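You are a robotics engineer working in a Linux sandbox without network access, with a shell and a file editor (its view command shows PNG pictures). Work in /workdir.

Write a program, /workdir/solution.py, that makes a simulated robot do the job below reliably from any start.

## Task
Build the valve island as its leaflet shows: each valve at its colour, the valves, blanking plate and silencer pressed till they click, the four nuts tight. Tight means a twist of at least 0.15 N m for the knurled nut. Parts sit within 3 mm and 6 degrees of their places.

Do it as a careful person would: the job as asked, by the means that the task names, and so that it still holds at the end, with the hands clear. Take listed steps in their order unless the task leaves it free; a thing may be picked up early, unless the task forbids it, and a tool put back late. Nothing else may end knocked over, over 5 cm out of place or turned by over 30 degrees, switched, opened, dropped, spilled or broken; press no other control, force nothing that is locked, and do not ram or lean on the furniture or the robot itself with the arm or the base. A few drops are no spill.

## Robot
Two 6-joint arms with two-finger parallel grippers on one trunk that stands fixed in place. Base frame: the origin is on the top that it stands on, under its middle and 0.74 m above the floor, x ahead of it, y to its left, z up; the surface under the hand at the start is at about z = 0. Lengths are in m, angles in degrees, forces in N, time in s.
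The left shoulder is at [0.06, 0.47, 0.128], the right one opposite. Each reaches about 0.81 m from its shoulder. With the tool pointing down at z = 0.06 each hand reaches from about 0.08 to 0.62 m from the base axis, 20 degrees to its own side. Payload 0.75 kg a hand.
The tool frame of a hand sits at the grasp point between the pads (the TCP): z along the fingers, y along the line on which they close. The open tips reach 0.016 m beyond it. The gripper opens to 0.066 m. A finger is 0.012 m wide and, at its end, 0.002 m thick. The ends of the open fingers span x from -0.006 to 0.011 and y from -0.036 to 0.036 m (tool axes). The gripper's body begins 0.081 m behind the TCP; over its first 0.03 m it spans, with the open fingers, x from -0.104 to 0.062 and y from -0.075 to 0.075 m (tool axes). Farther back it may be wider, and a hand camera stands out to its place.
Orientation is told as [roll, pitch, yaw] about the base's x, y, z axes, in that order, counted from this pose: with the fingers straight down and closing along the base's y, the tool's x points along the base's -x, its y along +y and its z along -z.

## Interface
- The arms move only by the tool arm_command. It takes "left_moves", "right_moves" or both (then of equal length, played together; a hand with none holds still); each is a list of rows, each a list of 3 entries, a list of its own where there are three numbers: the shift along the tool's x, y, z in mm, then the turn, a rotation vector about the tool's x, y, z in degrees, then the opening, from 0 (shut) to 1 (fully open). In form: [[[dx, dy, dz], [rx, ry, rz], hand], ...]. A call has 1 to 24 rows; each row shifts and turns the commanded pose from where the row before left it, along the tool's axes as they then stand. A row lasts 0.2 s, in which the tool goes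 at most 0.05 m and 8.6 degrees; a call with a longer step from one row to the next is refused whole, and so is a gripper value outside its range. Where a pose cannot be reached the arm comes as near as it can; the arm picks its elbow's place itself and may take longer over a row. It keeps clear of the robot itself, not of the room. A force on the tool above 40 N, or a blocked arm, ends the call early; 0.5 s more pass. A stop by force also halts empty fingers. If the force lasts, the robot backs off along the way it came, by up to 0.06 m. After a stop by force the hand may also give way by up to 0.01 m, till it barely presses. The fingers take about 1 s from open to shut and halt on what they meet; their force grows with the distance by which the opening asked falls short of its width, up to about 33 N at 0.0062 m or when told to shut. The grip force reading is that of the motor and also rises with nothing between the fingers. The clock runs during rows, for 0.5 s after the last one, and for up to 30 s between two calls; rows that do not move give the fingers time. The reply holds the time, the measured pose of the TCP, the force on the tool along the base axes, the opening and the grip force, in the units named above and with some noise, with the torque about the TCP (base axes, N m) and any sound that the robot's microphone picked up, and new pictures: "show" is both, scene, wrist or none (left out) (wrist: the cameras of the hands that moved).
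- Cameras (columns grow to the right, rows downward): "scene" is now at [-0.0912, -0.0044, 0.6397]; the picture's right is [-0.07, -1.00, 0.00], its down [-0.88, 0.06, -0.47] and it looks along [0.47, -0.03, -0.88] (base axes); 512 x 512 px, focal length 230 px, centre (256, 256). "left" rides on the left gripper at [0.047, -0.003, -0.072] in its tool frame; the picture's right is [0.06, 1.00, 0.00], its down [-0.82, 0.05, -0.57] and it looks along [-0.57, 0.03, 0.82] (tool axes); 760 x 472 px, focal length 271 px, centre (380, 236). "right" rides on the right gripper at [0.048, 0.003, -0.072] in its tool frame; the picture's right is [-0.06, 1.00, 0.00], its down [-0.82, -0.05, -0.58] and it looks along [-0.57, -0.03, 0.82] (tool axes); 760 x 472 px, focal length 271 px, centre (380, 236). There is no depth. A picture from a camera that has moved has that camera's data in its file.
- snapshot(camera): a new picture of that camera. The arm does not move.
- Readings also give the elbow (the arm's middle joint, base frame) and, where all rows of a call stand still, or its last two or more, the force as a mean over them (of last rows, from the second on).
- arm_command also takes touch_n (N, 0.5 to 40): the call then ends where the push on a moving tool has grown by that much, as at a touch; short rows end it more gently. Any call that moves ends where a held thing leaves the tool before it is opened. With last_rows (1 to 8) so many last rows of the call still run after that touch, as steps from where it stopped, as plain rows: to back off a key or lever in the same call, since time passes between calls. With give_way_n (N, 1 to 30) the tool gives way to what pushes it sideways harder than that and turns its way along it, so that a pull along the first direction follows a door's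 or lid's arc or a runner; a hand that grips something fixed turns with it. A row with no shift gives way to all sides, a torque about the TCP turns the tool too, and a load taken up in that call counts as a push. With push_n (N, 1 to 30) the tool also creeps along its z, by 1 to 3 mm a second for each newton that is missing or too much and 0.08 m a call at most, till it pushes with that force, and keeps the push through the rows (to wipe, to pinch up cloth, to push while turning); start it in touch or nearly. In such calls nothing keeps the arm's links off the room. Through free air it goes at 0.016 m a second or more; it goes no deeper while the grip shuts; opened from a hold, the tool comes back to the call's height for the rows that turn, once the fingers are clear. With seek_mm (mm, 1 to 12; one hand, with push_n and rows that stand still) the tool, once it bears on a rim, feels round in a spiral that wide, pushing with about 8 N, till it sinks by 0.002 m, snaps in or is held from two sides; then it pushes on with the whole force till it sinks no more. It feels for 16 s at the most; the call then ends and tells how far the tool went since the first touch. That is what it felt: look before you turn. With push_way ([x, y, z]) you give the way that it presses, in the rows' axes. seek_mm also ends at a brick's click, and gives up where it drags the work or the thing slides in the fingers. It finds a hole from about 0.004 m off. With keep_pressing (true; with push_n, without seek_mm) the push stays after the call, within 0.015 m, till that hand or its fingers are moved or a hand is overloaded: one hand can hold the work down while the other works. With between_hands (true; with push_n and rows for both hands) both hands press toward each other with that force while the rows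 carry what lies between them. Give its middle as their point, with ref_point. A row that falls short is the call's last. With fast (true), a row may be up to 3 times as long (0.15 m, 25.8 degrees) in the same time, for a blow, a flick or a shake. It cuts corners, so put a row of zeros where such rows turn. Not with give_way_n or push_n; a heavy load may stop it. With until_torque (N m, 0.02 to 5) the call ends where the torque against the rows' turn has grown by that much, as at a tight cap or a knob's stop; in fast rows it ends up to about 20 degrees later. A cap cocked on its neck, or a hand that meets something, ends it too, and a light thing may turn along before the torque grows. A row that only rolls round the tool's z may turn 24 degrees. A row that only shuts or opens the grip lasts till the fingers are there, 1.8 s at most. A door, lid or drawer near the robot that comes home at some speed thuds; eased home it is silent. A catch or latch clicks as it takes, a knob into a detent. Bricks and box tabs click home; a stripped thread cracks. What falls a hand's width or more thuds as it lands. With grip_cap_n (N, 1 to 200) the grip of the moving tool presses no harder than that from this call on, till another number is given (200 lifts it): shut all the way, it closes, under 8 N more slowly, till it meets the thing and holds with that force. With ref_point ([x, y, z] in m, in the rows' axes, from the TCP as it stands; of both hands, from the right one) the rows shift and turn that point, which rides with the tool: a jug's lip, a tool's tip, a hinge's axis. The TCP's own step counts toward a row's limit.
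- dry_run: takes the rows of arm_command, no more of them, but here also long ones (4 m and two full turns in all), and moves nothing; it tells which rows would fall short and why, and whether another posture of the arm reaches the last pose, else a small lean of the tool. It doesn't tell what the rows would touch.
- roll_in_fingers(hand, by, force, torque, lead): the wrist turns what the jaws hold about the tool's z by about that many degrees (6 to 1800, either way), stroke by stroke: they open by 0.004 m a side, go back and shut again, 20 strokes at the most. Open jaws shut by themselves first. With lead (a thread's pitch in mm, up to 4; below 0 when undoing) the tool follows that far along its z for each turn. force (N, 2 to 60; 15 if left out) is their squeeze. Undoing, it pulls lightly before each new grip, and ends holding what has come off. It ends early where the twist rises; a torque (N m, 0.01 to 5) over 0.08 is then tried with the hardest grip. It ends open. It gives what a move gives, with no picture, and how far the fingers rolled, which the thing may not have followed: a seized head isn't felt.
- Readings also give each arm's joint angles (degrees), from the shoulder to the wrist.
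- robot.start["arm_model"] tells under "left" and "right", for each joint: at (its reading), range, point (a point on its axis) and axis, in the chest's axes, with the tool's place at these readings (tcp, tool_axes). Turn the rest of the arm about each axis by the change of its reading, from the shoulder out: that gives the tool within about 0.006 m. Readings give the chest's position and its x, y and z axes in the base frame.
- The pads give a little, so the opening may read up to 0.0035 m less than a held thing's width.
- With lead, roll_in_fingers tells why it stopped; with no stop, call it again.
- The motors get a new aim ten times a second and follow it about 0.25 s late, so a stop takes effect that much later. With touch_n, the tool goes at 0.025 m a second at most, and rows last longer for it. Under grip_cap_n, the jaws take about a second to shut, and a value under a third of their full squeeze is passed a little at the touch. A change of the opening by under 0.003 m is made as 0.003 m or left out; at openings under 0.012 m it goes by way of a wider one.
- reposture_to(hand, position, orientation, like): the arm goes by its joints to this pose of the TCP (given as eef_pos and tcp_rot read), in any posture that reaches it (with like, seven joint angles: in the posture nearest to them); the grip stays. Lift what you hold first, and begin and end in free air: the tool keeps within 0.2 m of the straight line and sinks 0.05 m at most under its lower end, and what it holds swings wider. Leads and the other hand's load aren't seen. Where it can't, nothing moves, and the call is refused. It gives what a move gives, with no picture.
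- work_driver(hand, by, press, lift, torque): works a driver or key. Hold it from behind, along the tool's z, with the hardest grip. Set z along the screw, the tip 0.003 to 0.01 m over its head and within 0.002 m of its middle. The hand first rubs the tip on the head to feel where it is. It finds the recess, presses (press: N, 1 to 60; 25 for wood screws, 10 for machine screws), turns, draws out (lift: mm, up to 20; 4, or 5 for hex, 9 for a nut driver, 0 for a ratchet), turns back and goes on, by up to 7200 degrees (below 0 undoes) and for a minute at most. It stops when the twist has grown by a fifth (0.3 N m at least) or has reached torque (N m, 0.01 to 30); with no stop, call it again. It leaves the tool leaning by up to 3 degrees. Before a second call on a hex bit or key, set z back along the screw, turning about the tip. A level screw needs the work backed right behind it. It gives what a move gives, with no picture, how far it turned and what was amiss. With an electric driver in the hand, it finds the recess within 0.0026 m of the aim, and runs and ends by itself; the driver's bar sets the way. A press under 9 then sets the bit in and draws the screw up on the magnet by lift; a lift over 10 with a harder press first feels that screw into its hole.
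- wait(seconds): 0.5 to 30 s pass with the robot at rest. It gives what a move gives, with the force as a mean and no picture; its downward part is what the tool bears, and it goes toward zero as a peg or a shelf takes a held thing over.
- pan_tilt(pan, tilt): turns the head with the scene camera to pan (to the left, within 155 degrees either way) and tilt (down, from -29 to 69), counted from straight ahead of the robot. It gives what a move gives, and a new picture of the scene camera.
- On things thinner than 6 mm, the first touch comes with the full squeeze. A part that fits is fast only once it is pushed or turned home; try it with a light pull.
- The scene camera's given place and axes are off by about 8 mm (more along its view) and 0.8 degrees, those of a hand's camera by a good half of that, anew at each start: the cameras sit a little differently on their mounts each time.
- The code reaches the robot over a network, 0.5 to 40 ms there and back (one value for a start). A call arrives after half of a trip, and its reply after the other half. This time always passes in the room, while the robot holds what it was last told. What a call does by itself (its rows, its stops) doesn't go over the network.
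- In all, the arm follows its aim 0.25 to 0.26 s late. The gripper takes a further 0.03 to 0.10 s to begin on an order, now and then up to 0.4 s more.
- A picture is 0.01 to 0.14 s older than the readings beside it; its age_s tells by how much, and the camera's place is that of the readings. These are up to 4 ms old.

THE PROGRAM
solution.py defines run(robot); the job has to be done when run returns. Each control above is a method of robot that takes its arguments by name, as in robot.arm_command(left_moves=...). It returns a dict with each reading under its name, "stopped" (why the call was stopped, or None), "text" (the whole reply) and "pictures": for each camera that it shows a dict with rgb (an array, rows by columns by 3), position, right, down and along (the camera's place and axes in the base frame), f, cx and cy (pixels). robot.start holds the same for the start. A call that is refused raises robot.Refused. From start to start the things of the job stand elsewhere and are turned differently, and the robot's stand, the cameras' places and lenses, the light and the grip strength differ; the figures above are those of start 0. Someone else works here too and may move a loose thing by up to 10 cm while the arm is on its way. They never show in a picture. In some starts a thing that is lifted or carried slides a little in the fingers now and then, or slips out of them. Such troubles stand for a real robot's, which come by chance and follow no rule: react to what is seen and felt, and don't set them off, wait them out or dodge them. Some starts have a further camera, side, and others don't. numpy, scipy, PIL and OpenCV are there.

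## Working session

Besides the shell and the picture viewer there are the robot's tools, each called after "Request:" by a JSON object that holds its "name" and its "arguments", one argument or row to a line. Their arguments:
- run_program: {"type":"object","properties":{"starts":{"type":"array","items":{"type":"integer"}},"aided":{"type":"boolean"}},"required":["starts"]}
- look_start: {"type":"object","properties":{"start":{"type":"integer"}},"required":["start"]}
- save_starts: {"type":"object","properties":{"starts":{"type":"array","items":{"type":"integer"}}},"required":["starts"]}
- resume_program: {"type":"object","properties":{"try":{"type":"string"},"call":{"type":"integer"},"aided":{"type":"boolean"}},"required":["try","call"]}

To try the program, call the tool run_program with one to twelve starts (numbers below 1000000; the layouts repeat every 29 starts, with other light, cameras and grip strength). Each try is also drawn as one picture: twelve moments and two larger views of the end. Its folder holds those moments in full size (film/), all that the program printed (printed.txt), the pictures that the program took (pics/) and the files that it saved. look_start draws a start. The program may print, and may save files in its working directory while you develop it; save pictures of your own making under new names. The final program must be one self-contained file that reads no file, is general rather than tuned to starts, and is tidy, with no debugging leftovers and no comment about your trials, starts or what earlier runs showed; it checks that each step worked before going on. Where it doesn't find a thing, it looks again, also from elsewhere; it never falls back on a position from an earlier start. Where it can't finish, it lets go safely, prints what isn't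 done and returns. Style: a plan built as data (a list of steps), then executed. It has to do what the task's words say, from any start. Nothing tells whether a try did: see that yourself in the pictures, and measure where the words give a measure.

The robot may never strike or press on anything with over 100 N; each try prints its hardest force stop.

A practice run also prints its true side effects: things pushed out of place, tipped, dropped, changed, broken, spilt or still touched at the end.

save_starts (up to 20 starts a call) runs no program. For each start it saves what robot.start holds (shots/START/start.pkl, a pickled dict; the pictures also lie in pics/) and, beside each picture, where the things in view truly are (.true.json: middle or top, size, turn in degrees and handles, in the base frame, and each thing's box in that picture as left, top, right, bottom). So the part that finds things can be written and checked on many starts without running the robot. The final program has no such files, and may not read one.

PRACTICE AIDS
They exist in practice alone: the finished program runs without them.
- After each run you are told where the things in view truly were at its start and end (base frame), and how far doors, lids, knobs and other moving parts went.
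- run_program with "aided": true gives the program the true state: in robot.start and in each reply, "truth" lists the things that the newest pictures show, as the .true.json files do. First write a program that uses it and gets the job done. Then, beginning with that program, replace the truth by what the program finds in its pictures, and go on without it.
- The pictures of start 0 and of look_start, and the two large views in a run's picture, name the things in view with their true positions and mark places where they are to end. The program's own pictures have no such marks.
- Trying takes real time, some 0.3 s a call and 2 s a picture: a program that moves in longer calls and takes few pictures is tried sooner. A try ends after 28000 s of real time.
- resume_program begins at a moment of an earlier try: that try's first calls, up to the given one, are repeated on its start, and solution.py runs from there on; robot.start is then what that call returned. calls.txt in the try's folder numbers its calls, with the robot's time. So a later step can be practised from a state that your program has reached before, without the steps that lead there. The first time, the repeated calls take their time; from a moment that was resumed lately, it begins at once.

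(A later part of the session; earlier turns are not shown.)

```bash
cd /workdir && cat src/f_cell.py
```

```text
# ---------------------------------------------------------------- the cell: what is where

class Thing:
    """A loose part. Its quality tells how well its edges fitted the last near picture; 0 before there was one."""

    def __init__(self, kind, where, quality=0.0):
        self.kind, self.pose, self.quality, self.visits = kind, where, quality, 0

    @property
    def middle(self):
        return apply(self.pose, SHAPES[self.kind].middle)

    @property
    def body(self):
        return Body(SHAPES[self.kind], self.pose)

    @property
    def lies_oddly(self):
        if self.kind == "silencer":
            return abs(self.pose[2, 2]) > 0.5
        return all(angle(self.pose[2, :3], up) > 30 for up in UPS[self.kind][0])

    @property
    def flip(self):
        """The move in its own frame that turns it upside down on the spot."""
        return pose(Z * SHAPES[self.kind].size[2]) @ turn(Y, 180)

    def overlaps(self, other):
        pairs = (self, other), (other, self)
        return min(clearance(np.array([[*a.middle, 0]]), [b.body], np.inf) for a, b in pairs) < 4

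    def has_room(self, bodies):
        """Whether it could lie like this beside the bodies and the robot's feet; only what rolls gets near those."""
        corners = apply(self.pose, SHAPES[self.kind].corners)
        return (clearance(np.c_[corners, np.zeros(len(corners))], bodies, np.inf) > -7
                and all(norm(self.middle[:2] - foot) > radius + 22 * (self.kind not in ROUND) for foot, radius in FEET))

    def lookalikes(self):
        """Things that take up nearly the same room."""
        if self.kind in VALVES:
            return [Thing(kind, self.pose) for kind in VALVES if kind != self.kind]
        turns = {"coil": [turn(Z, 90), turn(Z, 180), turn(Z, 270), self.flip],
                 "blanking plate": [turn(Z, 180), self.flip], "silencer": [pose(Z * 75) @ turn(Y, 180)]}
        things = [Thing(self.kind, self.pose @ each) for each in turns.get(self.kind, [])]
        return [thing for thing in things if abs(apply(thing.pose, thing.body.shape.corners)[:, 2].min()) < 4]


def level(where):
    """The pose flat on the table that is nearest to this one."""
    return pose(where[:3, 3] * [1, 1, 0]) @ turn(Z, heading(where[:3, 0]))


class Cell:
    """The two arms, and what is known of the things on the table."""

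    def __init__(self, robot):
        self.robot = robot
        self.arms = [Arm(robot, side) for side in SHOULDER]
        self.manifold = pose([270, -40, 0])
        self.leaflet = pose([400, -50, 0]) @ turn(Z, -90)
        self.mounted, self.loose, self.looks = [], [], []
        self.upset = set()  # the kinds of which one may have come to lie in an unusual way
        self.held, self.last_place = None, self.manifold[:3, 3]
        self.head_error = np.eye(4)

    @property
    def island(self):
        return Body(island_shape(tuple(self.mounted)), self.manifold)

    def island_without(self, step):
        return Body(island_shape(tuple(other for other in self.mounted if other != step)), self.manifold)

    def surroundings(self):
        return [Body(FIXTURES, np.eye(4)), Body(SHAPES["leaflet"], self.leaflet)]

    def bodies(self, but=None):
        return [*self.surroundings(), self.island] + [t.body for t in self.loose if t is not but]

    def go(self, arm, joints, margin=20.0):
        """Moves through free air, with the other arm parked."""
        for other in self.arms:
            if other is not arm:
                self.park(other)
        self.travel(arm, joints, margin)

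    def travel(self, arm, joints, margin=20.0):
        path = route(arm, joints, self.bodies(), self.held and self.held.body, margin)
        if path is None:
            arm.failures.append(forward(arm.shoulder, joints))
            raise Trouble(f"the {arm.side} arm has no clear way")
        arm.follow(path)

    def park(self, arm):
        home = arm.reach(arm.shoulder @ pose([230, 0, 140], FINGERS_DOWN))
        if np.abs(arm.joints - home).max() > 0.15:
            self.travel(arm, home)

    def overview(self):
        """A picture of the head's camera with both arms out of the way."""
        for arm in self.arms:
            self.park(arm)
        picture = self.robot.snapshot(camera="scene")["pictures"]["scene"]
        return View(picture, self.head_error @ told_camera(picture))

    def find_manifold(self, view):
        """Tries where it was, then the likeliest other places, till its edges fit."""
        shape, ruled_out, rough, finds = self.island.shape, self.surroundings()[:1], self.manifold, []
        anyhow = [pose([270, -40, 0]) @ turn(Z, yaw) for yaw in range(0, 360, 10)]
        for count in range(4):
            if count:
                rough = search(view, shape, anyhow, 280, ruled_out, cells=40)[0][1]
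                ruled_out.append(Body(shape, rough))
            poses = [rough @ turn(Z, yaw + flip) for yaw in (-5, 0, 5) for flip in (0, 180)]
            likeness, where = search(view, shape, poses, 25, cells=100)[0]
            seen = fit(view, Body(shape, where), [8, 8, 0.1, 0.1, 0.1, 3], (3, 2, 2))
            log("   manifold", round(likeness, 2), round(seen.quality, 2), seen.pose[:2, 3].round())
            finds.append((likeness + seen.quality, seen.pose))
            if likeness + seen.quality > 1.55:
                break
        score, where = max(finds, key=lambda find: find[0])
        if score < 1.35:
            raise Trouble("the manifold is not in sight")
        self.manifold = level(where)

    def find_leaflet(self, view):
        poses = [pose([430, -60, 0]) @ turn(Z, yaw) for yaw in range(-120, -59, 3)]
        self.leaflet = search(view, SHAPES["leaflet's foot"], poses, 190, [self.island], cells=70, rim=6)[0][1]

    def sight_manifold(self, view, yaws, radius):
        """The manifold as it seems to stand in a picture whose camera's pose is only roughly known."""
        shape = self.island.shape
        fits = []
        for _, where in search(view, shape, [self.manifold @ turn(Z, yaw) for yaw in yaws], radius, cells=80)[:3]:
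            fits.append(fit(view, Body(shape, where), [15, 15, 15, 5, 5, 5], (14, 10, 7, 5, 3, 2)))
            if fits[-1].quality > 0.8:
                break
        return max(fits, key=lambda result: result.quality)

    def gauge_postures(self, arm, count):
        """Postures as unlike each other as can be, from which the arm's camera sees the manifold."""
        random, bodies, postures = np.random.default_rng(1), self.bodies(), []
        for _ in range(1500):
            point = apply(self.manifold, [random.uniform(-110, 110), 0, TOP])
            axes = tool_axes(random.uniform(0, 360), random.uniform(0, 35), random.uniform(0, 360))
            tool = viewing(point, axes, random.uniform(205, 260))
            joints = arm.reach(tool)
            if joints is not None and tool[2, 3] > 140 and clearance(arm_balls(arm, joints, FULL_GAP), bodies) > 55:
                postures.append(joints)
            if len(postures) == 120:
                break
        chosen = sorted(postures, key=lambda joints: norm(joints - arm.joints))[:1]
        while postures and len(chosen) < count:
            chosen.append(max(postures, key=lambda q: norm((q - np.array(chosen)) * [1, 1, 1, 1.5, 1.5, 0.5]).min()))
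        return chosen[:1] + sorted(chosen[1:], key=lambda joints: joints[5])

    def measure_arms(self):
        """Finds each arm's joint offsets and camera mount from pictures of the manifold."""
        sightings = []
        for arm in self.arms:
            own = []
            for joints in self.gauge_postures(arm, 10):
                try:
                    self.go(arm, joints, 45)
                except Trouble:
                    continue
                view = arm.view()
                yaws = [yaw + flip for yaw in range(-12, 13, 4) for flip in (0, 180)[:1 if own or sightings else 2]]
                seen = self.sight_manifold(view, yaws if len(own) < 2 else (-3, 0, 3), 55)
                log("gauge", arm.side, np.degrees(joints).round(), round(seen.quality, 2), seen.count)
                if seen.quality > 0.75 and seen.count > 100:
                    if angle(seen.pose[:3, 0], self.manifold[:3, 0]) > 90:
                        self.manifold = self.manifold @ turn(Z, 180)
                    own.append(Sighting(arm, arm.read, inverse(view.camera) @ seen.pose, seen.sharpness))
                    self.manifold, _ = calibrate(self.arms, sightings + own, self.manifold)
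            if len(own) < 6:
                raise Trouble(f"the {arm.side} camera saw too little of the manifold")
            sightings += own
        self.manifold, misses = calibrate(self.arms, sightings, self.manifold)
        log("misses", misses.round(1), [(np.degrees(a.offsets).round(2), a.mount[:3, 3].round(1)) for a in self.arms])
        if np.percentile(misses, 80) > 6:
            raise Trouble("the pictures of the manifold don't agree")

    def correct_head(self, view):
        """Corrects the pose of the head's camera by the manifold, whose place the arms have measured."""
        shape = self.island.shape
        rough = search(view, shape, [self.manifold @ turn(Z, yaw) for yaw in (-2, 0, 2)], 40, cells=100)[0][1]
        seen = fit(view, Body(shape, rough), [8, 8, 8, 0.1, 0.1, 3], (3, 2, 2))
        if seen.quality > 0.6:
            shift = self.manifold @ inverse(seen.pose)
            self.head_error, view.camera = shift @ self.head_error, shift @ view.camera

    def survey(self, view):
        """Takes stock of the loose things anew from a picture of the head's camera; hidden ones may still be there."""
        hidden = [Thing(t.kind, t.pose) for t in self.loose if visibility(view, t.body, [self.island]) < 0.7]
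        self.loose = []
        self.discover(view, 1100, self.spot)
        self.loose += [thing for thing in hidden if not any(thing.overlaps(other) for other in self.loose)]

    def discover(self, view, reach, examine):
        """Adds the things that the picture shows and that aren't known yet."""
        tried = []
        for _ in range(3):
            places = [p for p in patches(view, self.bodies(), reach) if all(norm(p - t) > 15 for t in tried)]
            for place in places:
                tried.append(place)
                if clearance(np.array([[*place[:2], 10, 0]]), [t.body for t in self.loose]) > 2:
                    examine(view, place)
            if not places:
                break

    def spot(self, view, place):
        """Adds the thing at that place in a far picture."""
        others = self.bodies()
        for upset in [(), self.upset][:1 + bool(self.upset)]:
            match = recognise(view, place, others, upset)[0]
            thing = Thing(match.kind, match.pose)
            if (match.likeness > 0.68 and visibility(view, thing.body, others) > 0.6
                    and thing.has_room(self.surroundings())):
                return self.loose.append(thing)

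    def identify(self, view, place, guesses=()):
        """Adds the thing at that place in a near picture, if the picture looks down on it steeply enough."""
        def weigh(thing):
            self.sharpen(view, thing, 10 if thing in guesses else 4)
            gain = evidence(view, thing.body, others)
            sure = thing.quality > 0.48 and gain.mean() > 0.1 and thing.has_room([*self.surroundings(), self.island])
            return sure, math.log(max(gain.sum(), 1)) + thing.quality - 0.2 * thing.lies_oddly

        if not view.looks_down_on(place):
            return
        others = self.bodies()
        things = [Thing(match.kind, match.pose) for match in recognise(view, place, others, self.upset)]
        weights = {thing: weigh(thing) for thing in [*things, *guesses] if visibility(view, thing.body, others) > 0.6}
        if weights:
            weights.update({thing: weigh(thing) for thing in max(weights, key=weights.get).lookalikes()})
            thing = max(weights, key=weights.get)
            log("   identify", place.round(), thing.kind, thing.middle.round(), np.round(weights[thing], 2), round(thing.quality, 2))
            if weights[thing][0]:
                self.loose = [other for other in self.loose if other.quality or not other.overlaps(thing)] + [thing]

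    def sharpen(self, view, thing, radius):
        """Fits the edges of a loose thing, within that radius of where it is thought to be, to a near picture."""
        others = self.bodies(but=thing)
        turns = [0] if len(equivalents(thing.kind, thing.pose)) > 1 else range(-9, 10, 3)
        edges = visible_edges(view, thing.body, others)
        where = sweep(view, thing.pose, edges, pose(thing.middle), lattice(radius, 1, X, Y), Z, turns)
        seen = fit(view, Body(thing.body.shape, where), [2, 2, 0.5, 0.5, 0.5, 4], (5, 3, 2), others)
        thing.quality = seen.quality
        if seen.quality > 0.4:
            thing.pose = seen.pose
            in_doubt = thing.kind == "nut" and "nut" in self.upset and abs(seen.pose[2, 2]) > 0.9
            plain = view.looks_down_on(thing.middle) and norm(view.eye - thing.middle) < 255
            if in_doubt and plain and shows_collar(view, seen.pose) != thing.lies_oddly:
                thing.pose = seen.pose @ thing.flip

    def notice(self, view, point, radius=95):
        """Brings up to date what is known of the loose things round a point, from a hand's picture."""
        for thing in sorted(self.loose, key=lambda t: norm(t.middle - point)):
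            if norm(thing.middle - point) < radius and visibility(view, thing.body, self.bodies(but=thing)) > 0.8:
                before = thing.quality
                if before:
                    self.sharpen(view, thing, 6)
                if thing.quality < max(0.5, before - 0.2):
                    thing.quality = 0
                    if view.looks_down_on(thing.middle * [1, 1, 0]):
                        self.loose.remove(thing)
                        self.identify(view, thing.middle * [1, 1, 0], [thing])
        self.discover(view, 330, self.identify)

    def inspect(self, point, arms):
        """Looks at what lies on the table round a point, if one of the arms can."""
        point = point * [1, 1, 0]
        arm = self.look_from_above(point, arms) or self.look_from_above(point, self.arms)
        if arm:
            self.notice(arm.view(), point)

    def look_from_above(self, point, arms):
        """Takes the camera of one of these arms as steeply over a point as can be, to a new side each time.

        Gives that arm, or None if there is no room.
        """
        bodies, choices = self.bodies(), []
        for arm, yaw, lean, distance in itertools.product(arms, range(0, 360, 30), (0, 15, 30, 45, 55), (205, 245)):
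            tool = viewing(point, tool_axes(yaw, lean, heading(point - arm.shoulder[:3, 3])), distance)
            joints, eye = arm.reach(tool), (tool @ arm.mount)[:3, 3]
            if joints is not None:
                stale = sum(norm(eye - earlier) < 45 and norm(point - aim) < 20 for earlier, aim in self.looks)
                cost = angle(eye - point, Z) + distance / 4 + 4 * norm(joints - arm.joints) + 25 * stale
                choices.append((cost, arm, joints, eye))
        for _, arm, joints, eye in sorted(choices, key=lambda choice: choice[0]):
            if clearance(arm_balls(arm, joints, FULL_GAP), bodies) > 25:
                self.looks.append((eye, point))
                arm.opening = FULL_GAP
                self.go(arm, joints)
                return arm
        return None
```

```bash
cd /workdir && cat last.py && python last.py 059_start105 67 74 79 80 && ls runs/059_start105/film
```

```text
from dev import *
run=sys.argv[1]; rows=recorded('runs/'+run); idx=[int(a) for a in sys.argv[2:]]; ims=[]
for i in idx:
    c,v=replay(rows[i]); bodies=[t.body for t in c.loose]+[c.island]
    if c.held: bodies.append(Body(c.held.body.shape,rows[i]['tool']@c.held.pose))
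    im=np.ascontiguousarray((255*(v.rgb[...,::-1]/255.)**.75).astype(np.uint8)); im=cv2.resize(im,None,fx=2,fy=2,interpolation=cv2.INTER_CUBIC)
    for b in bodies:
        e=visible_edges(v,b,[o for o in bodies if o is not b])
        for p in v.pixels(apply(b.pose,e.points)): cv2.circle(im,tuple(np.round(p*2+.5).astype(int)),1,(255,0,255),-1)
    if rows[i]['side']!='scene': im=im[:900,260:1260]
    cv2.putText(im,str(i%len(rows)),(5,30),0,1,(0,255,255),2); ims.append(im)
n=len(ims); cv2.imwrite('v/a.png',tile(ims,min(n,3),(660,600) if n>2 else (800,720)))
00_0s.png
01_1418s.png
02_2011s.png
03_2622s.png
04_2980s.png
05_3396s.png
06_3553s.png
07_3782s.png
08_3932s.png
09_4212s.png
10_4919s.png
11_5261s.png
```

```bash
cd /workdir && cat src/b_shapes.py && cat src/g_grips.py
```

```text
# ---------------------------------------------------------------- the shapes of the things

# A paint is the colour of a face that looks up and that of an upright one, which mirrors the mat.
MAT = np.array([70, 112, 90], np.float32)
PAINT = {
    "black": ((42, 40, 42), (20, 27, 24)), "hole": ((10, 12, 10), (10, 12, 10)),
    "silver": ((165, 165, 165), (70, 88, 78)), "steel": ((175, 175, 172), (140, 145, 140)),
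    "grey": ((130, 130, 132), (85, 95, 90)), "collar": ((85, 85, 87), (55, 62, 58)),
    "white": ((215, 212, 200), (150, 160, 145)), "brass": ((200, 155, 55), (100, 90, 25)),
    "orange": ((235, 110, 55), (170, 85, 40)), "red": ((210, 45, 38), (135, 35, 28)),
    "green": ((45, 150, 62), (22, 100, 35)), "yellow": ((235, 180, 45), (160, 130, 25)),
    "blue": ((35, 105, 210), (18, 72, 135)),
}
# Eight corners, the four lower ones first; a radius makes it an upright rod; exact: its edges are fitted.
Solid = namedtuple("Solid", "corners radius paint exact")
FACES = np.array([(0, 1, 2, 3), (4, 5, 6, 7), (0, 1, 5, 4), (1, 2, 6, 5), (2, 3, 7, 6), (3, 0, 4, 7)])
EDGES = [(4, 5), (5, 6), (6, 7), (7, 4), (0, 1), (1, 2), (2, 3), (3, 0), (0, 4), (1, 5), (2, 6), (3, 7)]


def prism(outline, z, paint, exact=True, radius=0):
    return Solid(np.array([(x, y, level) for level in z for x, y in outline], float), radius, paint, exact)


def box(x, y, z, paint, exact=True, radius=0):
    return prism([(x[0], y[0]), (x[1], y[0]), (x[1], y[1]), (x[0], y[1])], z, paint, exact, radius)


def rod(x, y, radius, z, paint, exact=True):
    return box((x - radius, x + radius), (y - radius, y + radius), z, paint, exact, radius)


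def decal(level):
    """The heights of a print on a face."""
    return level, level + 0.05


def hull(solid):
    """Sixteen points that span the solid."""
    if not solid.radius:
        return np.vstack([solid.corners] * 2)
    x, y, _ = solid.corners.mean(0)
    return np.array([(x + solid.radius * math.cos(a), y + solid.radius * math.sin(a), z)
                     for z in solid.corners[[0, 4], 2] for a in np.arange(8) * math.pi / 4])


class Shape:
    """Convex solids in a thing's own frame: they can be drawn, and give points along their edges."""

    def __init__(self, solids, spacing=2.0):
        self.solids, self.spacing = solids, spacing
        corners = np.array([s.corners for s in solids])
        self.low, self.high = corners.min(1), corners.max(1)
        self.centres = corners.mean(1)
        self.middle = (self.low.min(0) + self.high.max(0)) / 2
        self.size = self.high.max(0) - self.low.min(0)
        faces = corners[:, FACES]
        normals = unit(np.cross(faces[:, :, 2] - faces[:, :, 0], faces[:, :, 3] - faces[:, :, 1]))
        self.normals = normals * np.sign((normals * (faces.mean(2) - self.centres[:, None])).sum(2))[..., None]
        self.levels = (self.normals * faces.mean(2)).sum(2)
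        self.radii = np.array([s.radius for s in solids], float)
        self.paints = np.array([PAINT[s.paint] for s in solids], np.float32)
        self.bulky = self.high[:, 2] - self.low[:, 2] > 0.5
        self.hulls = np.array([hull(s) for s, bulky in zip(solids, self.bulky) if bulky])
        self.corners = self.hulls.reshape(-1, 3)
        rows = [row for index, s in enumerate(solids) if s.exact for row in self._edges_of(index, s)]
        self.edges = np.array(rows).reshape(-1, 7)

    def _edges_of(self, index, solid):
        if solid.radius:
            count = max(8, round(2 * math.pi * solid.radius / self.spacing))
            for z in (self.high[index, 2], self.low[index, 2])[:1 + int(self.bulky[index])]:
                for a in np.arange(count) * 2 * math.pi / count:
                    out = np.array([math.cos(a), math.sin(a), 0])
                    yield (*(np.r_[self.centres[index, :2], z] + solid.radius * out), -out[1], out[0], 0, index)
            return
        for i, j in EDGES[:12 if self.bulky[index] else 4]:
            a, b = solid.corners[[i, j]]
            count = int(norm(b - a) / self.spacing)
            for share in np.linspace(0, 1, count + 1)[1:-1]:
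                yield (*(a + (b - a) * share), *unit(b - a), index)

    def outline(self, eye):
        """Rows of point, tangent and solid along all edges, with the rods' outlines as seen from the eye."""
        rows = [self.edges]
        for index in np.flatnonzero((self.radii > 0) & self.bulky):
            toward, radius = (eye - self.centres[index])[:2], self.radii[index]
            if self.solids[index].exact and norm(toward) > 1.5 * radius:
                for sign in (-1, 1):
                    a = math.atan2(toward[1], toward[0]) + sign * math.acos(radius / norm(toward))
                    x, y = self.centres[index, :2] + radius * np.array([math.cos(a), math.sin(a)])
                    heights = np.arange(self.low[index, 2] + 1, self.high[index, 2] - 0.9, self.spacing)
                    rows += [[(x, y, z, 0, 0, 1, index)] for z in heights]
        return np.vstack(rows)

    def hit(self, eye, rays):
        """For each ray: how far along it the shape begins (inf if nowhere), the solid there and its normal."""
        toward = (rays @ self.normals.reshape(-1, 3).T).reshape(len(rays), -1, 6).astype(np.float32)
        toward[np.abs(toward) < 1e-9] = 1e-9
        reach = (self.levels - self.normals @ eye).astype(np.float32) / toward
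        entries = np.where(toward < 0, reach, -np.inf)
        face = entries.argmax(2)
        enter, leave = entries.max(2), np.where(toward > 0, reach, np.inf).min(2)
        round_ = np.flatnonzero(self.radii)
        if len(round_):
            offset = eye[:2] - self.centres[round_, :2]
            a, b = (rays[:, :2] ** 2).sum(1)[:, None] + 1e-12, rays[:, :2] @ offset.T
            root = b * b - a * ((offset ** 2).sum(1) - self.radii[round_] ** 2)
            half = np.sqrt(np.maximum(root, 0))
            near = np.where(root > 0, (-b - half) / a, np.inf)
            face[:, round_] = np.where(near > enter[:, round_], 6, face[:, round_])
            enter[:, round_] = np.maximum(enter[:, round_], near)
            leave[:, round_] = np.minimum(leave[:, round_], (-b + half) / a)
        enter[(enter >= leave) | (enter <= 0)] = np.inf
        solid = enter.argmin(1)
        every = np.arange(len(rays))
        depth, face = enter[every, solid], face[every, solid]
        normal = self.normals[solid, face % 6]
        wall = (face == 6) & np.isfinite(depth)
        normal[wall] = unit((eye + rays[wall] * depth[wall, None] - self.centres[solid[wall]]) * [1, 1, 0])
        return depth, solid, normal

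    def clearance(self, points):
        """How far each point is from the rods, and from the boxes round the other solids."""
        gaps = np.maximum(self.low[self.bulky] - points[:, None], points[:, None] - self.high[self.bulky])
        rods = self.bulky & (self.radii > 0)
        gaps[:, rods[self.bulky], 0] = norm(points[:, None, :2] - self.centres[rods, :2]) - self.radii[rods]
        gaps[:, rods[self.bulky], 1] = -1e3
        return (norm(np.maximum(gaps, 0)) + np.minimum(gaps.max(2), 0)).min(1)


TOP = 34.0  # the manifold's top above the table
STATIONS = {"red": -110, "green": -62, "yellow": -14, "blue": 34, "black": 82}
PORT = np.array([132, 8, 49.5])
PIN_HEIGHT, STEM_Y, BODY_TOP, STEM_TOP, COIL_HEIGHT = 10.0, 14.0, 32.0, 72.0, 28.0
ARROW = [(-8.3, -11.8), (8.3, -11.8), (0.05, -25.3), (-0.05, -25.3)]  # printed on the blanking plate
VALVES = [f"{paint} valve" for paint in ("red", "green", "yellow", "blue")]


def manifold_shape():
    solids = [box((-154.2, 154.2), (-41.5, 41.5), (0, TOP), "silver"),
              box((-165, -154), (-8, 8), (9, 25), "brass", False),
              rod(*PORT[:2], 9.4, (TOP, PORT[2]), "brass"), rod(*PORT[:2], 4.5, decal(PORT[2]), "hole", False)]
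    for paint, x in STATIONS.items():
        solids += [box((x - 14, x + 14), (-41.5, -32.8), decal(TOP), paint),
                   box((x - 16, x + 16), (-49, -41.5), (11, 23), "collar", False)]
        solids += [rod(x - 4, y, 3, decal(TOP), "hole") for y in (-9, 0, 9)]
        solids += [rod(x + dx, y, 3, (TOP, TOP + PIN_HEIGHT), "steel", False) for dx, y in ((0, -20), (7, 20))]
    return Shape(solids, 4.0)


def valve_shape(paint):
    return Shape([box((-14.9, 14.9), (-30, 30), (0, 11.5), "black"),
                  box((-14.9, 14.9), (-30, 30), (11.5, 31.5), "silver"),
                  box((-15.1, 15.1), (-30.1, -19.5), (13, 30.5), paint, False),
                  box((-14, 14), (-29.7, -2.6), (31.5, 41), paint), rod(0, -16.1, 3.9, decal(41.8), "brass"),
                  rod(0, STEM_Y, 4.35, (31.5, 60), "steel"), rod(0, STEM_Y, 3.9, (60, STEM_TOP), "steel")], 1.5)


def leaflet_shape(length):
    """The leaning sheet, as strips so that the boxes round them follow it, and its stand."""
    strips = [box((-210, 210), (0, 2), (low, min(low + 35, length)), "white") for low in range(0, length, 35)]
    strips = [strip._replace(corners=apply(turn(X, -27), strip.corners)) for strip in strips]
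    return Shape(strips + [box((-210, 210), (9, 0.64 * length), (0, 15), "white", False)], 8.0)


SHAPES = {
    "manifold": manifold_shape(),
    **{kind: valve_shape(kind.split()[0]) for kind in VALVES},
    "blanking plate": Shape([box((-14.8, 14.8), (-29.9, 29.9), (0, 19.3), "black"),
                             prism(ARROW, decal(20.6), "white")], 1.5),
    "silencer": Shape([rod(0, 0, 3.7, (0.5, 14.5), "collar"), rod(0, 0, 8.8, (14.5, 21.8), "collar"),
                       rod(0, 0, 8.6, (21.8, 53.3), "white")], 1.5),
    "coil": Shape([box((-13.9, 13.9), (-13.9, 13.9), (0, COIL_HEIGHT), "black"),
                   rod(0, 0, 5.05, decal(COIL_HEIGHT), "hole"), rod(0, 0, 5.05, decal(-0.05), "hole"),
                   box((-8.3, 8.3), (13.9, 25.7), (5, 24.5), "grey"), rod(0, 19.9, 2.8, decal(25.5), "orange")], 1.5),
    "nut": Shape([rod(0, 0, 11.25, (3.5, 13.9), "brass"), rod(0, 0, 8, (0, 3.5), "brass", False),
                  rod(0, 0, 4.1, decal(14), "hole"), rod(0, 0, 4.1, decal(-0.05), "hole")], 1.0),
    "holder": Shape([box((-25, 25), (-22.4, 22.4), (0, 18), "black"), rod(0, 0, 4.6, decal(18), "hole")]),
    "leaflet": leaflet_shape(297), "leaflet's foot": leaflet_shape(70),
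}
FEET = [((-15, 0), 55), ((60, 470), 108), ((60, -470), 108)]  # where the robot stands on the mat
ROUND = ("nut", "silencer")
# For each kind of loose thing, the directions in its own frame that may point up: the usual ones, the others.
UPS = {
    **{kind: ([Z, X, -X], [Y, -Y, np.array([0, 35, -40])]) for kind in VALVES},
    "blanking plate": ([Z], [-Z, X, -X, Y, -Y]), "coil": ([Z], [-Z, X, -X, Y]),
    "silencer": ([Y], [-Z]), "nut": ([Z], [-Z, Y]), "holder": ([Z], []),
}


def resting(kind, up):
    """The pose in which the thing lies on the table with that side up and its middle over the origin."""
    shape, axis = SHAPES[kind], np.cross(up, Z)
    turned = turn(unit(axis) if norm(axis) > 1e-6 else X, angle(up, Z))
    middle = apply(turned, shape.middle)
    return pose([-middle[0], -middle[1], -apply(turned, shape.corners)[:, 2].min()]) @ turned


@functools.cache
def island_shape(mounted):
    """The manifold with the parts of these steps on it."""
    parts = [solid._replace(corners=solid.corners + step.seat)
             for step in mounted for solid in SHAPES[step.kind].solids]
    return Shape(SHAPES["manifold"].solids + parts, 4.0)


def fingers_shape(gap):
    """The two fingers in the tool's frame: a wedge each, and its bulky root."""
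    solids = []
    for s in (-1, 1):
        y = s * gap / 2
        wedge = [(18.8, y + s * 3.8, -39.4), (-20.5, y + s * 3.5, -39.4), (-20.5, y + s * 20.5, -39.4),
                 (18.8, y + s * 20.8, -39.4), (7.3, y - s * 0.6, 15.5), (-2.8, y - s * 0.6, 15.9),
                 (-2.8, y + s * 0.4, 15.9), (7.3, y + s * 0.4, 15.5)]
        solids += [Solid(np.array(wedge), 0, "black", True),
                   box((-30, 29), sorted((y + s * 2.5, y + s * 25)), (-70, -38), "black", False)]
    return Shape(solids, 1.5)


# ---------------------------------------------------------------- choosing grips

PAD, TIPS = np.array([0, 0, 11.5]), np.array([2.2, 0, 15.7])  # in the tool's frame: where the fingers hold, and end
TAKING_LEAN, PUTTING_LEAN = 47, 68  # how far the hand may lean to take a thing from the table, and to put it down
# For each kind: where the fingertips may hold it, the direction in which they close, its width there,
# what that hold costs beside the best, and whether it is steady enough for mounting.
HOLDS = {
    **{kind: [((0, 0, 22), X, 30, 0, True), ((0, STEM_Y, 48), Y, 9, 3, False), ((0, 0, 20), Y, 60, 6, False),
              ((0, -14, 20.5), Z, 41, 6, False)] for kind in VALVES},
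    "blanking plate": [((0, 0, 11), X, 30, 0, True), ((0, 0, 10), Z, 20, 3, False), ((0, 0, 10), Y, 60, 6, True)],
    "coil": [((0, 0, 16), X, 28, 0, True), ((0, 6, 15), Y, 40, 3, False), ((0, -8, 14), Z, 28, 4, False)],
    "silencer": [((0, 0, 36), X, 18, 0, True)],
    "nut": [((0, 0, 9.5), X, 23, 0, True), ((0, 0, 6), X, 23, 2, False), ((0, 0, 7), Z, 14, 4, False)],
}
Grip = namedtuple("Grip", "number pose width cost steady")  # the pose is the tool's, in the thing's frame
Way = namedtuple("Way", "cost arm grip start stop")  # poses of the thing; no stop where it goes to its seat


@functools.cache
def grips(kind):
    result = []
    for point, closing, width, cost, steady in HOLDS[kind]:
        first = np.roll(closing, 1)
        for y, degrees in itertools.product((closing, -closing), range(0, 360, 15)):
            z = apply(turn(closing, degrees), first)
            axes = np.array([np.cross(y, z), y, z]).T
            tool, balls = pose(point - axes @ PAD, axes), hand_balls(min(width + 10, FULL_GAP))
            if (SHAPES[kind].clearance(apply(tool, balls[:, :3])) - balls[:, 3]).min() > 1:
                result.append(Grip(len(result), tool, width, cost, steady))
    return result


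def equivalents(kind, where):
    """The poses that can't be told from this one."""
    if kind not in ROUND:
        return [where]
    if abs(where[2, 2]) > 0.9:
        return [where @ turn(Z, yaw) for yaw in range(0, 360, 20)]
    x = unit(np.cross(Z, where[:3, 2]))
    return [pose(where[:3, 3], np.array([x, np.cross(where[:3, 2], x), where[:3, 2]]).T)]


def nearest_equivalent(kind, where, like):
    """The pose that can't be told from this one and is turned most nearly as the other is."""
    if kind not in ROUND:
        return where
    return where @ turn(Z, heading(where[:3, :3].T @ like[:3, 0]))


def gap_to_feet(arm, tools):
    """How far the hand in these poses is from the room round the arm's foot and the mast's that it is kept out of."""
    balls = np.array([(0, s * y, z, r) for s in (-1, 1) for y, z, r in ((56, -100, 30), (47, -60, 24), (30, 10, 3))]
                     + [(47, 0, -80, 18), (-80, 0, -108, 30), (0, 0, -145, 48), (0, 0, -215, 48)])
    x, y, z = np.moveaxis(tools[..., :3, :3] @ balls[:, :3].T + tools[..., :3, 3:], -2, 0)
    beside = np.minimum(np.hypot(x - arm.shoulder[0, 3], y - arm.shoulder[1, 3]) - 114, np.hypot(x, y) - 54)
    return (np.hypot(np.maximum(beside, 0), np.maximum(z - 85, 0)) - balls[:, 3]).min(-1)


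def strain(arm, tools, lift=25.0, most_lean=PUTTING_LEAN):
    """What it costs the arm to take each of these poses and one a little higher: inf where it can't."""
    lean = np.degrees(np.arccos(np.clip(-tools[..., 2, 2], -1, 1)))
    room = np.minimum(slack(backward(arm.shoulder, tools)), slack(backward(arm.shoulder, pose(Z * lift) @ tools)))
    usable = (room > 0) & (lean < most_lean) & (np.abs(tools[..., 2, 1]) < 0.25)
    hemmed = (np.maximum(15 - gap_to_feet(arm, tools), 0) / 3.5) ** 2
    failed = sum((norm((tools - tool)[..., :3, 3]) < 80) * (norm((tools - tool)[..., :3, :3]).max(-1) < 0.3)
                 for tool in arm.failures)
    cost = (lean / 25) ** 2 + lean / 15 + np.maximum(12 - room, 0) / 4 + hemmed + 8 * failed ** 2
    return np.where(usable, cost, np.inf)


def room_for(arm, tool, opening, bodies):
    """How near the hand comes to anything at this pose and on its last stretch to it."""
    joints = [backward(arm.shoulder, tool @ pose(-Z * back)) for back in (0, 15, 35)]
    balls = [arm_balls(arm, q, opening) for q in joints if not np.isnan(q).any()]
    return clearance(np.vstack(balls), bodies, table=1.0) if balls else -1


def best_opening(arm, tool, width, bodies):
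    """The widest opening up to 12 mm a side that keeps clear of the bodies, or None."""
    for spare, needed in ((24, 4), (16, 3), (10, 2), (6, 1.5)):
        opening = min(width + spare, FULL_GAP)
        if room_for(arm, tool, opening, bodies) > needed:
            return opening
    return None


def ways_to_hold(arms, kind, poses, bodies, lift=25.0, lean=TAKING_LEAN):
    """For each arm and grip that work at one of these poses of a thing: the cost and the cheapest such pose."""
    ways, options = {}, grips(kind)
    tools = np.array(poses)[:, None] @ np.array([grip.pose for grip in options])
    for arm in arms:
        costs = strain(arm, tools, lift, lean)
        for number, grip in enumerate(options):
            for index in np.argsort(costs[:, number])[:8]:
                if np.isinf(costs[index, number]):
                    break
                opening = best_opening(arm, tools[index, number], grip.width, bodies)
                if opening:
                    tight = (min(grip.width + 24, FULL_GAP) - opening) / 12
                    ways[arm, number] = costs[index, number] + grip.cost + tight, poses[index]
                    break
    return ways


def free_spots(kind, bodies):
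    """Places in front of the robot where the thing can be put down with room round it."""
    spots = np.array([(x, y, 10.0) for x in range(70, 460, 25) for y in range(-350, 351, 25)])
    distance = np.min([shape.clearance(apply(inverse(where), spots)) for shape, where in bodies], 0)
    need = norm(SHAPES[kind].size[:2]) / 2 + 12
    return spots[distance > need] * [1, 1, 0], np.maximum(need + 30 - distance[distance > need], 0) / 15


def stopover(kind, starts, ends, up, toward, bodies):
    """The cheapest way to put the thing down with that side up, where one of the ends can take it; else None."""
    options = grips(kind)
    spots, cramped = free_spots(kind, bodies)
    rests = np.array([turn(Z, yaw) @ resting(kind, up) for yaw in range(0, 360, 20)])
    poses = np.array([pose(spot) for spot in spots])[:, None] @ rests
    begin = next(iter(starts.values()))[1][:3, 3]
    detour = (norm(spots - begin) + 0.7 * norm(spots - toward)) / 150 + cramped

    def cheapest(ways, lean):
        keys = [key for key in sorted(ways, key=lambda key: ways[key][0])
                if (rests @ options[key[1]].pose)[:, 2, 2].min() < -math.cos(math.radians(lean))][:24]
        costs = [strain(arm, poses @ options[number].pose, 25, lean) + ways[arm, number][0] for arm, number in keys]
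        return keys, np.array(costs).reshape(len(keys), *poses.shape[:2])

    def first_clear(keys, costs, where):
        """The cheapest arm and grip that have room at this pose, and their cost."""
        for index in np.argsort(costs)[:6]:
            arm, number = keys[index]
            opening = min(options[number].width + 16, FULL_GAP)
            if np.isfinite(costs[index]) and room_for(arm, where @ options[number].pose, opening, bodies) > 3:
                return keys[index], costs[index]
        return None, np.inf

    put_keys, put = cheapest(starts, PUTTING_LEAN)
    take_keys, take = cheapest(ends if put_keys else {}, TAKING_LEAN)
    if not put_keys or (ends and not take_keys):
        return None
    total = put.min(0) + (take.min(0) if ends else 0) + detour[:, None]
    best, least = None, np.inf
    for flat in np.argsort(total, None)[:600]:
        i, j = np.unravel_index(flat, total.shape)
        if total[i, j] >= least - 3:
            break
        key, cost = first_clear(put_keys, put[:, i, j], poses[i, j])
        cost += detour[i] + (first_clear(take_keys, take[:, i, j], poses[i, j])[1] if key and ends else 0)
        if cost < least:
            best, least = Way(cost, key[0], options[key[1]], starts[key][1], poses[i, j]), cost
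    return best
```

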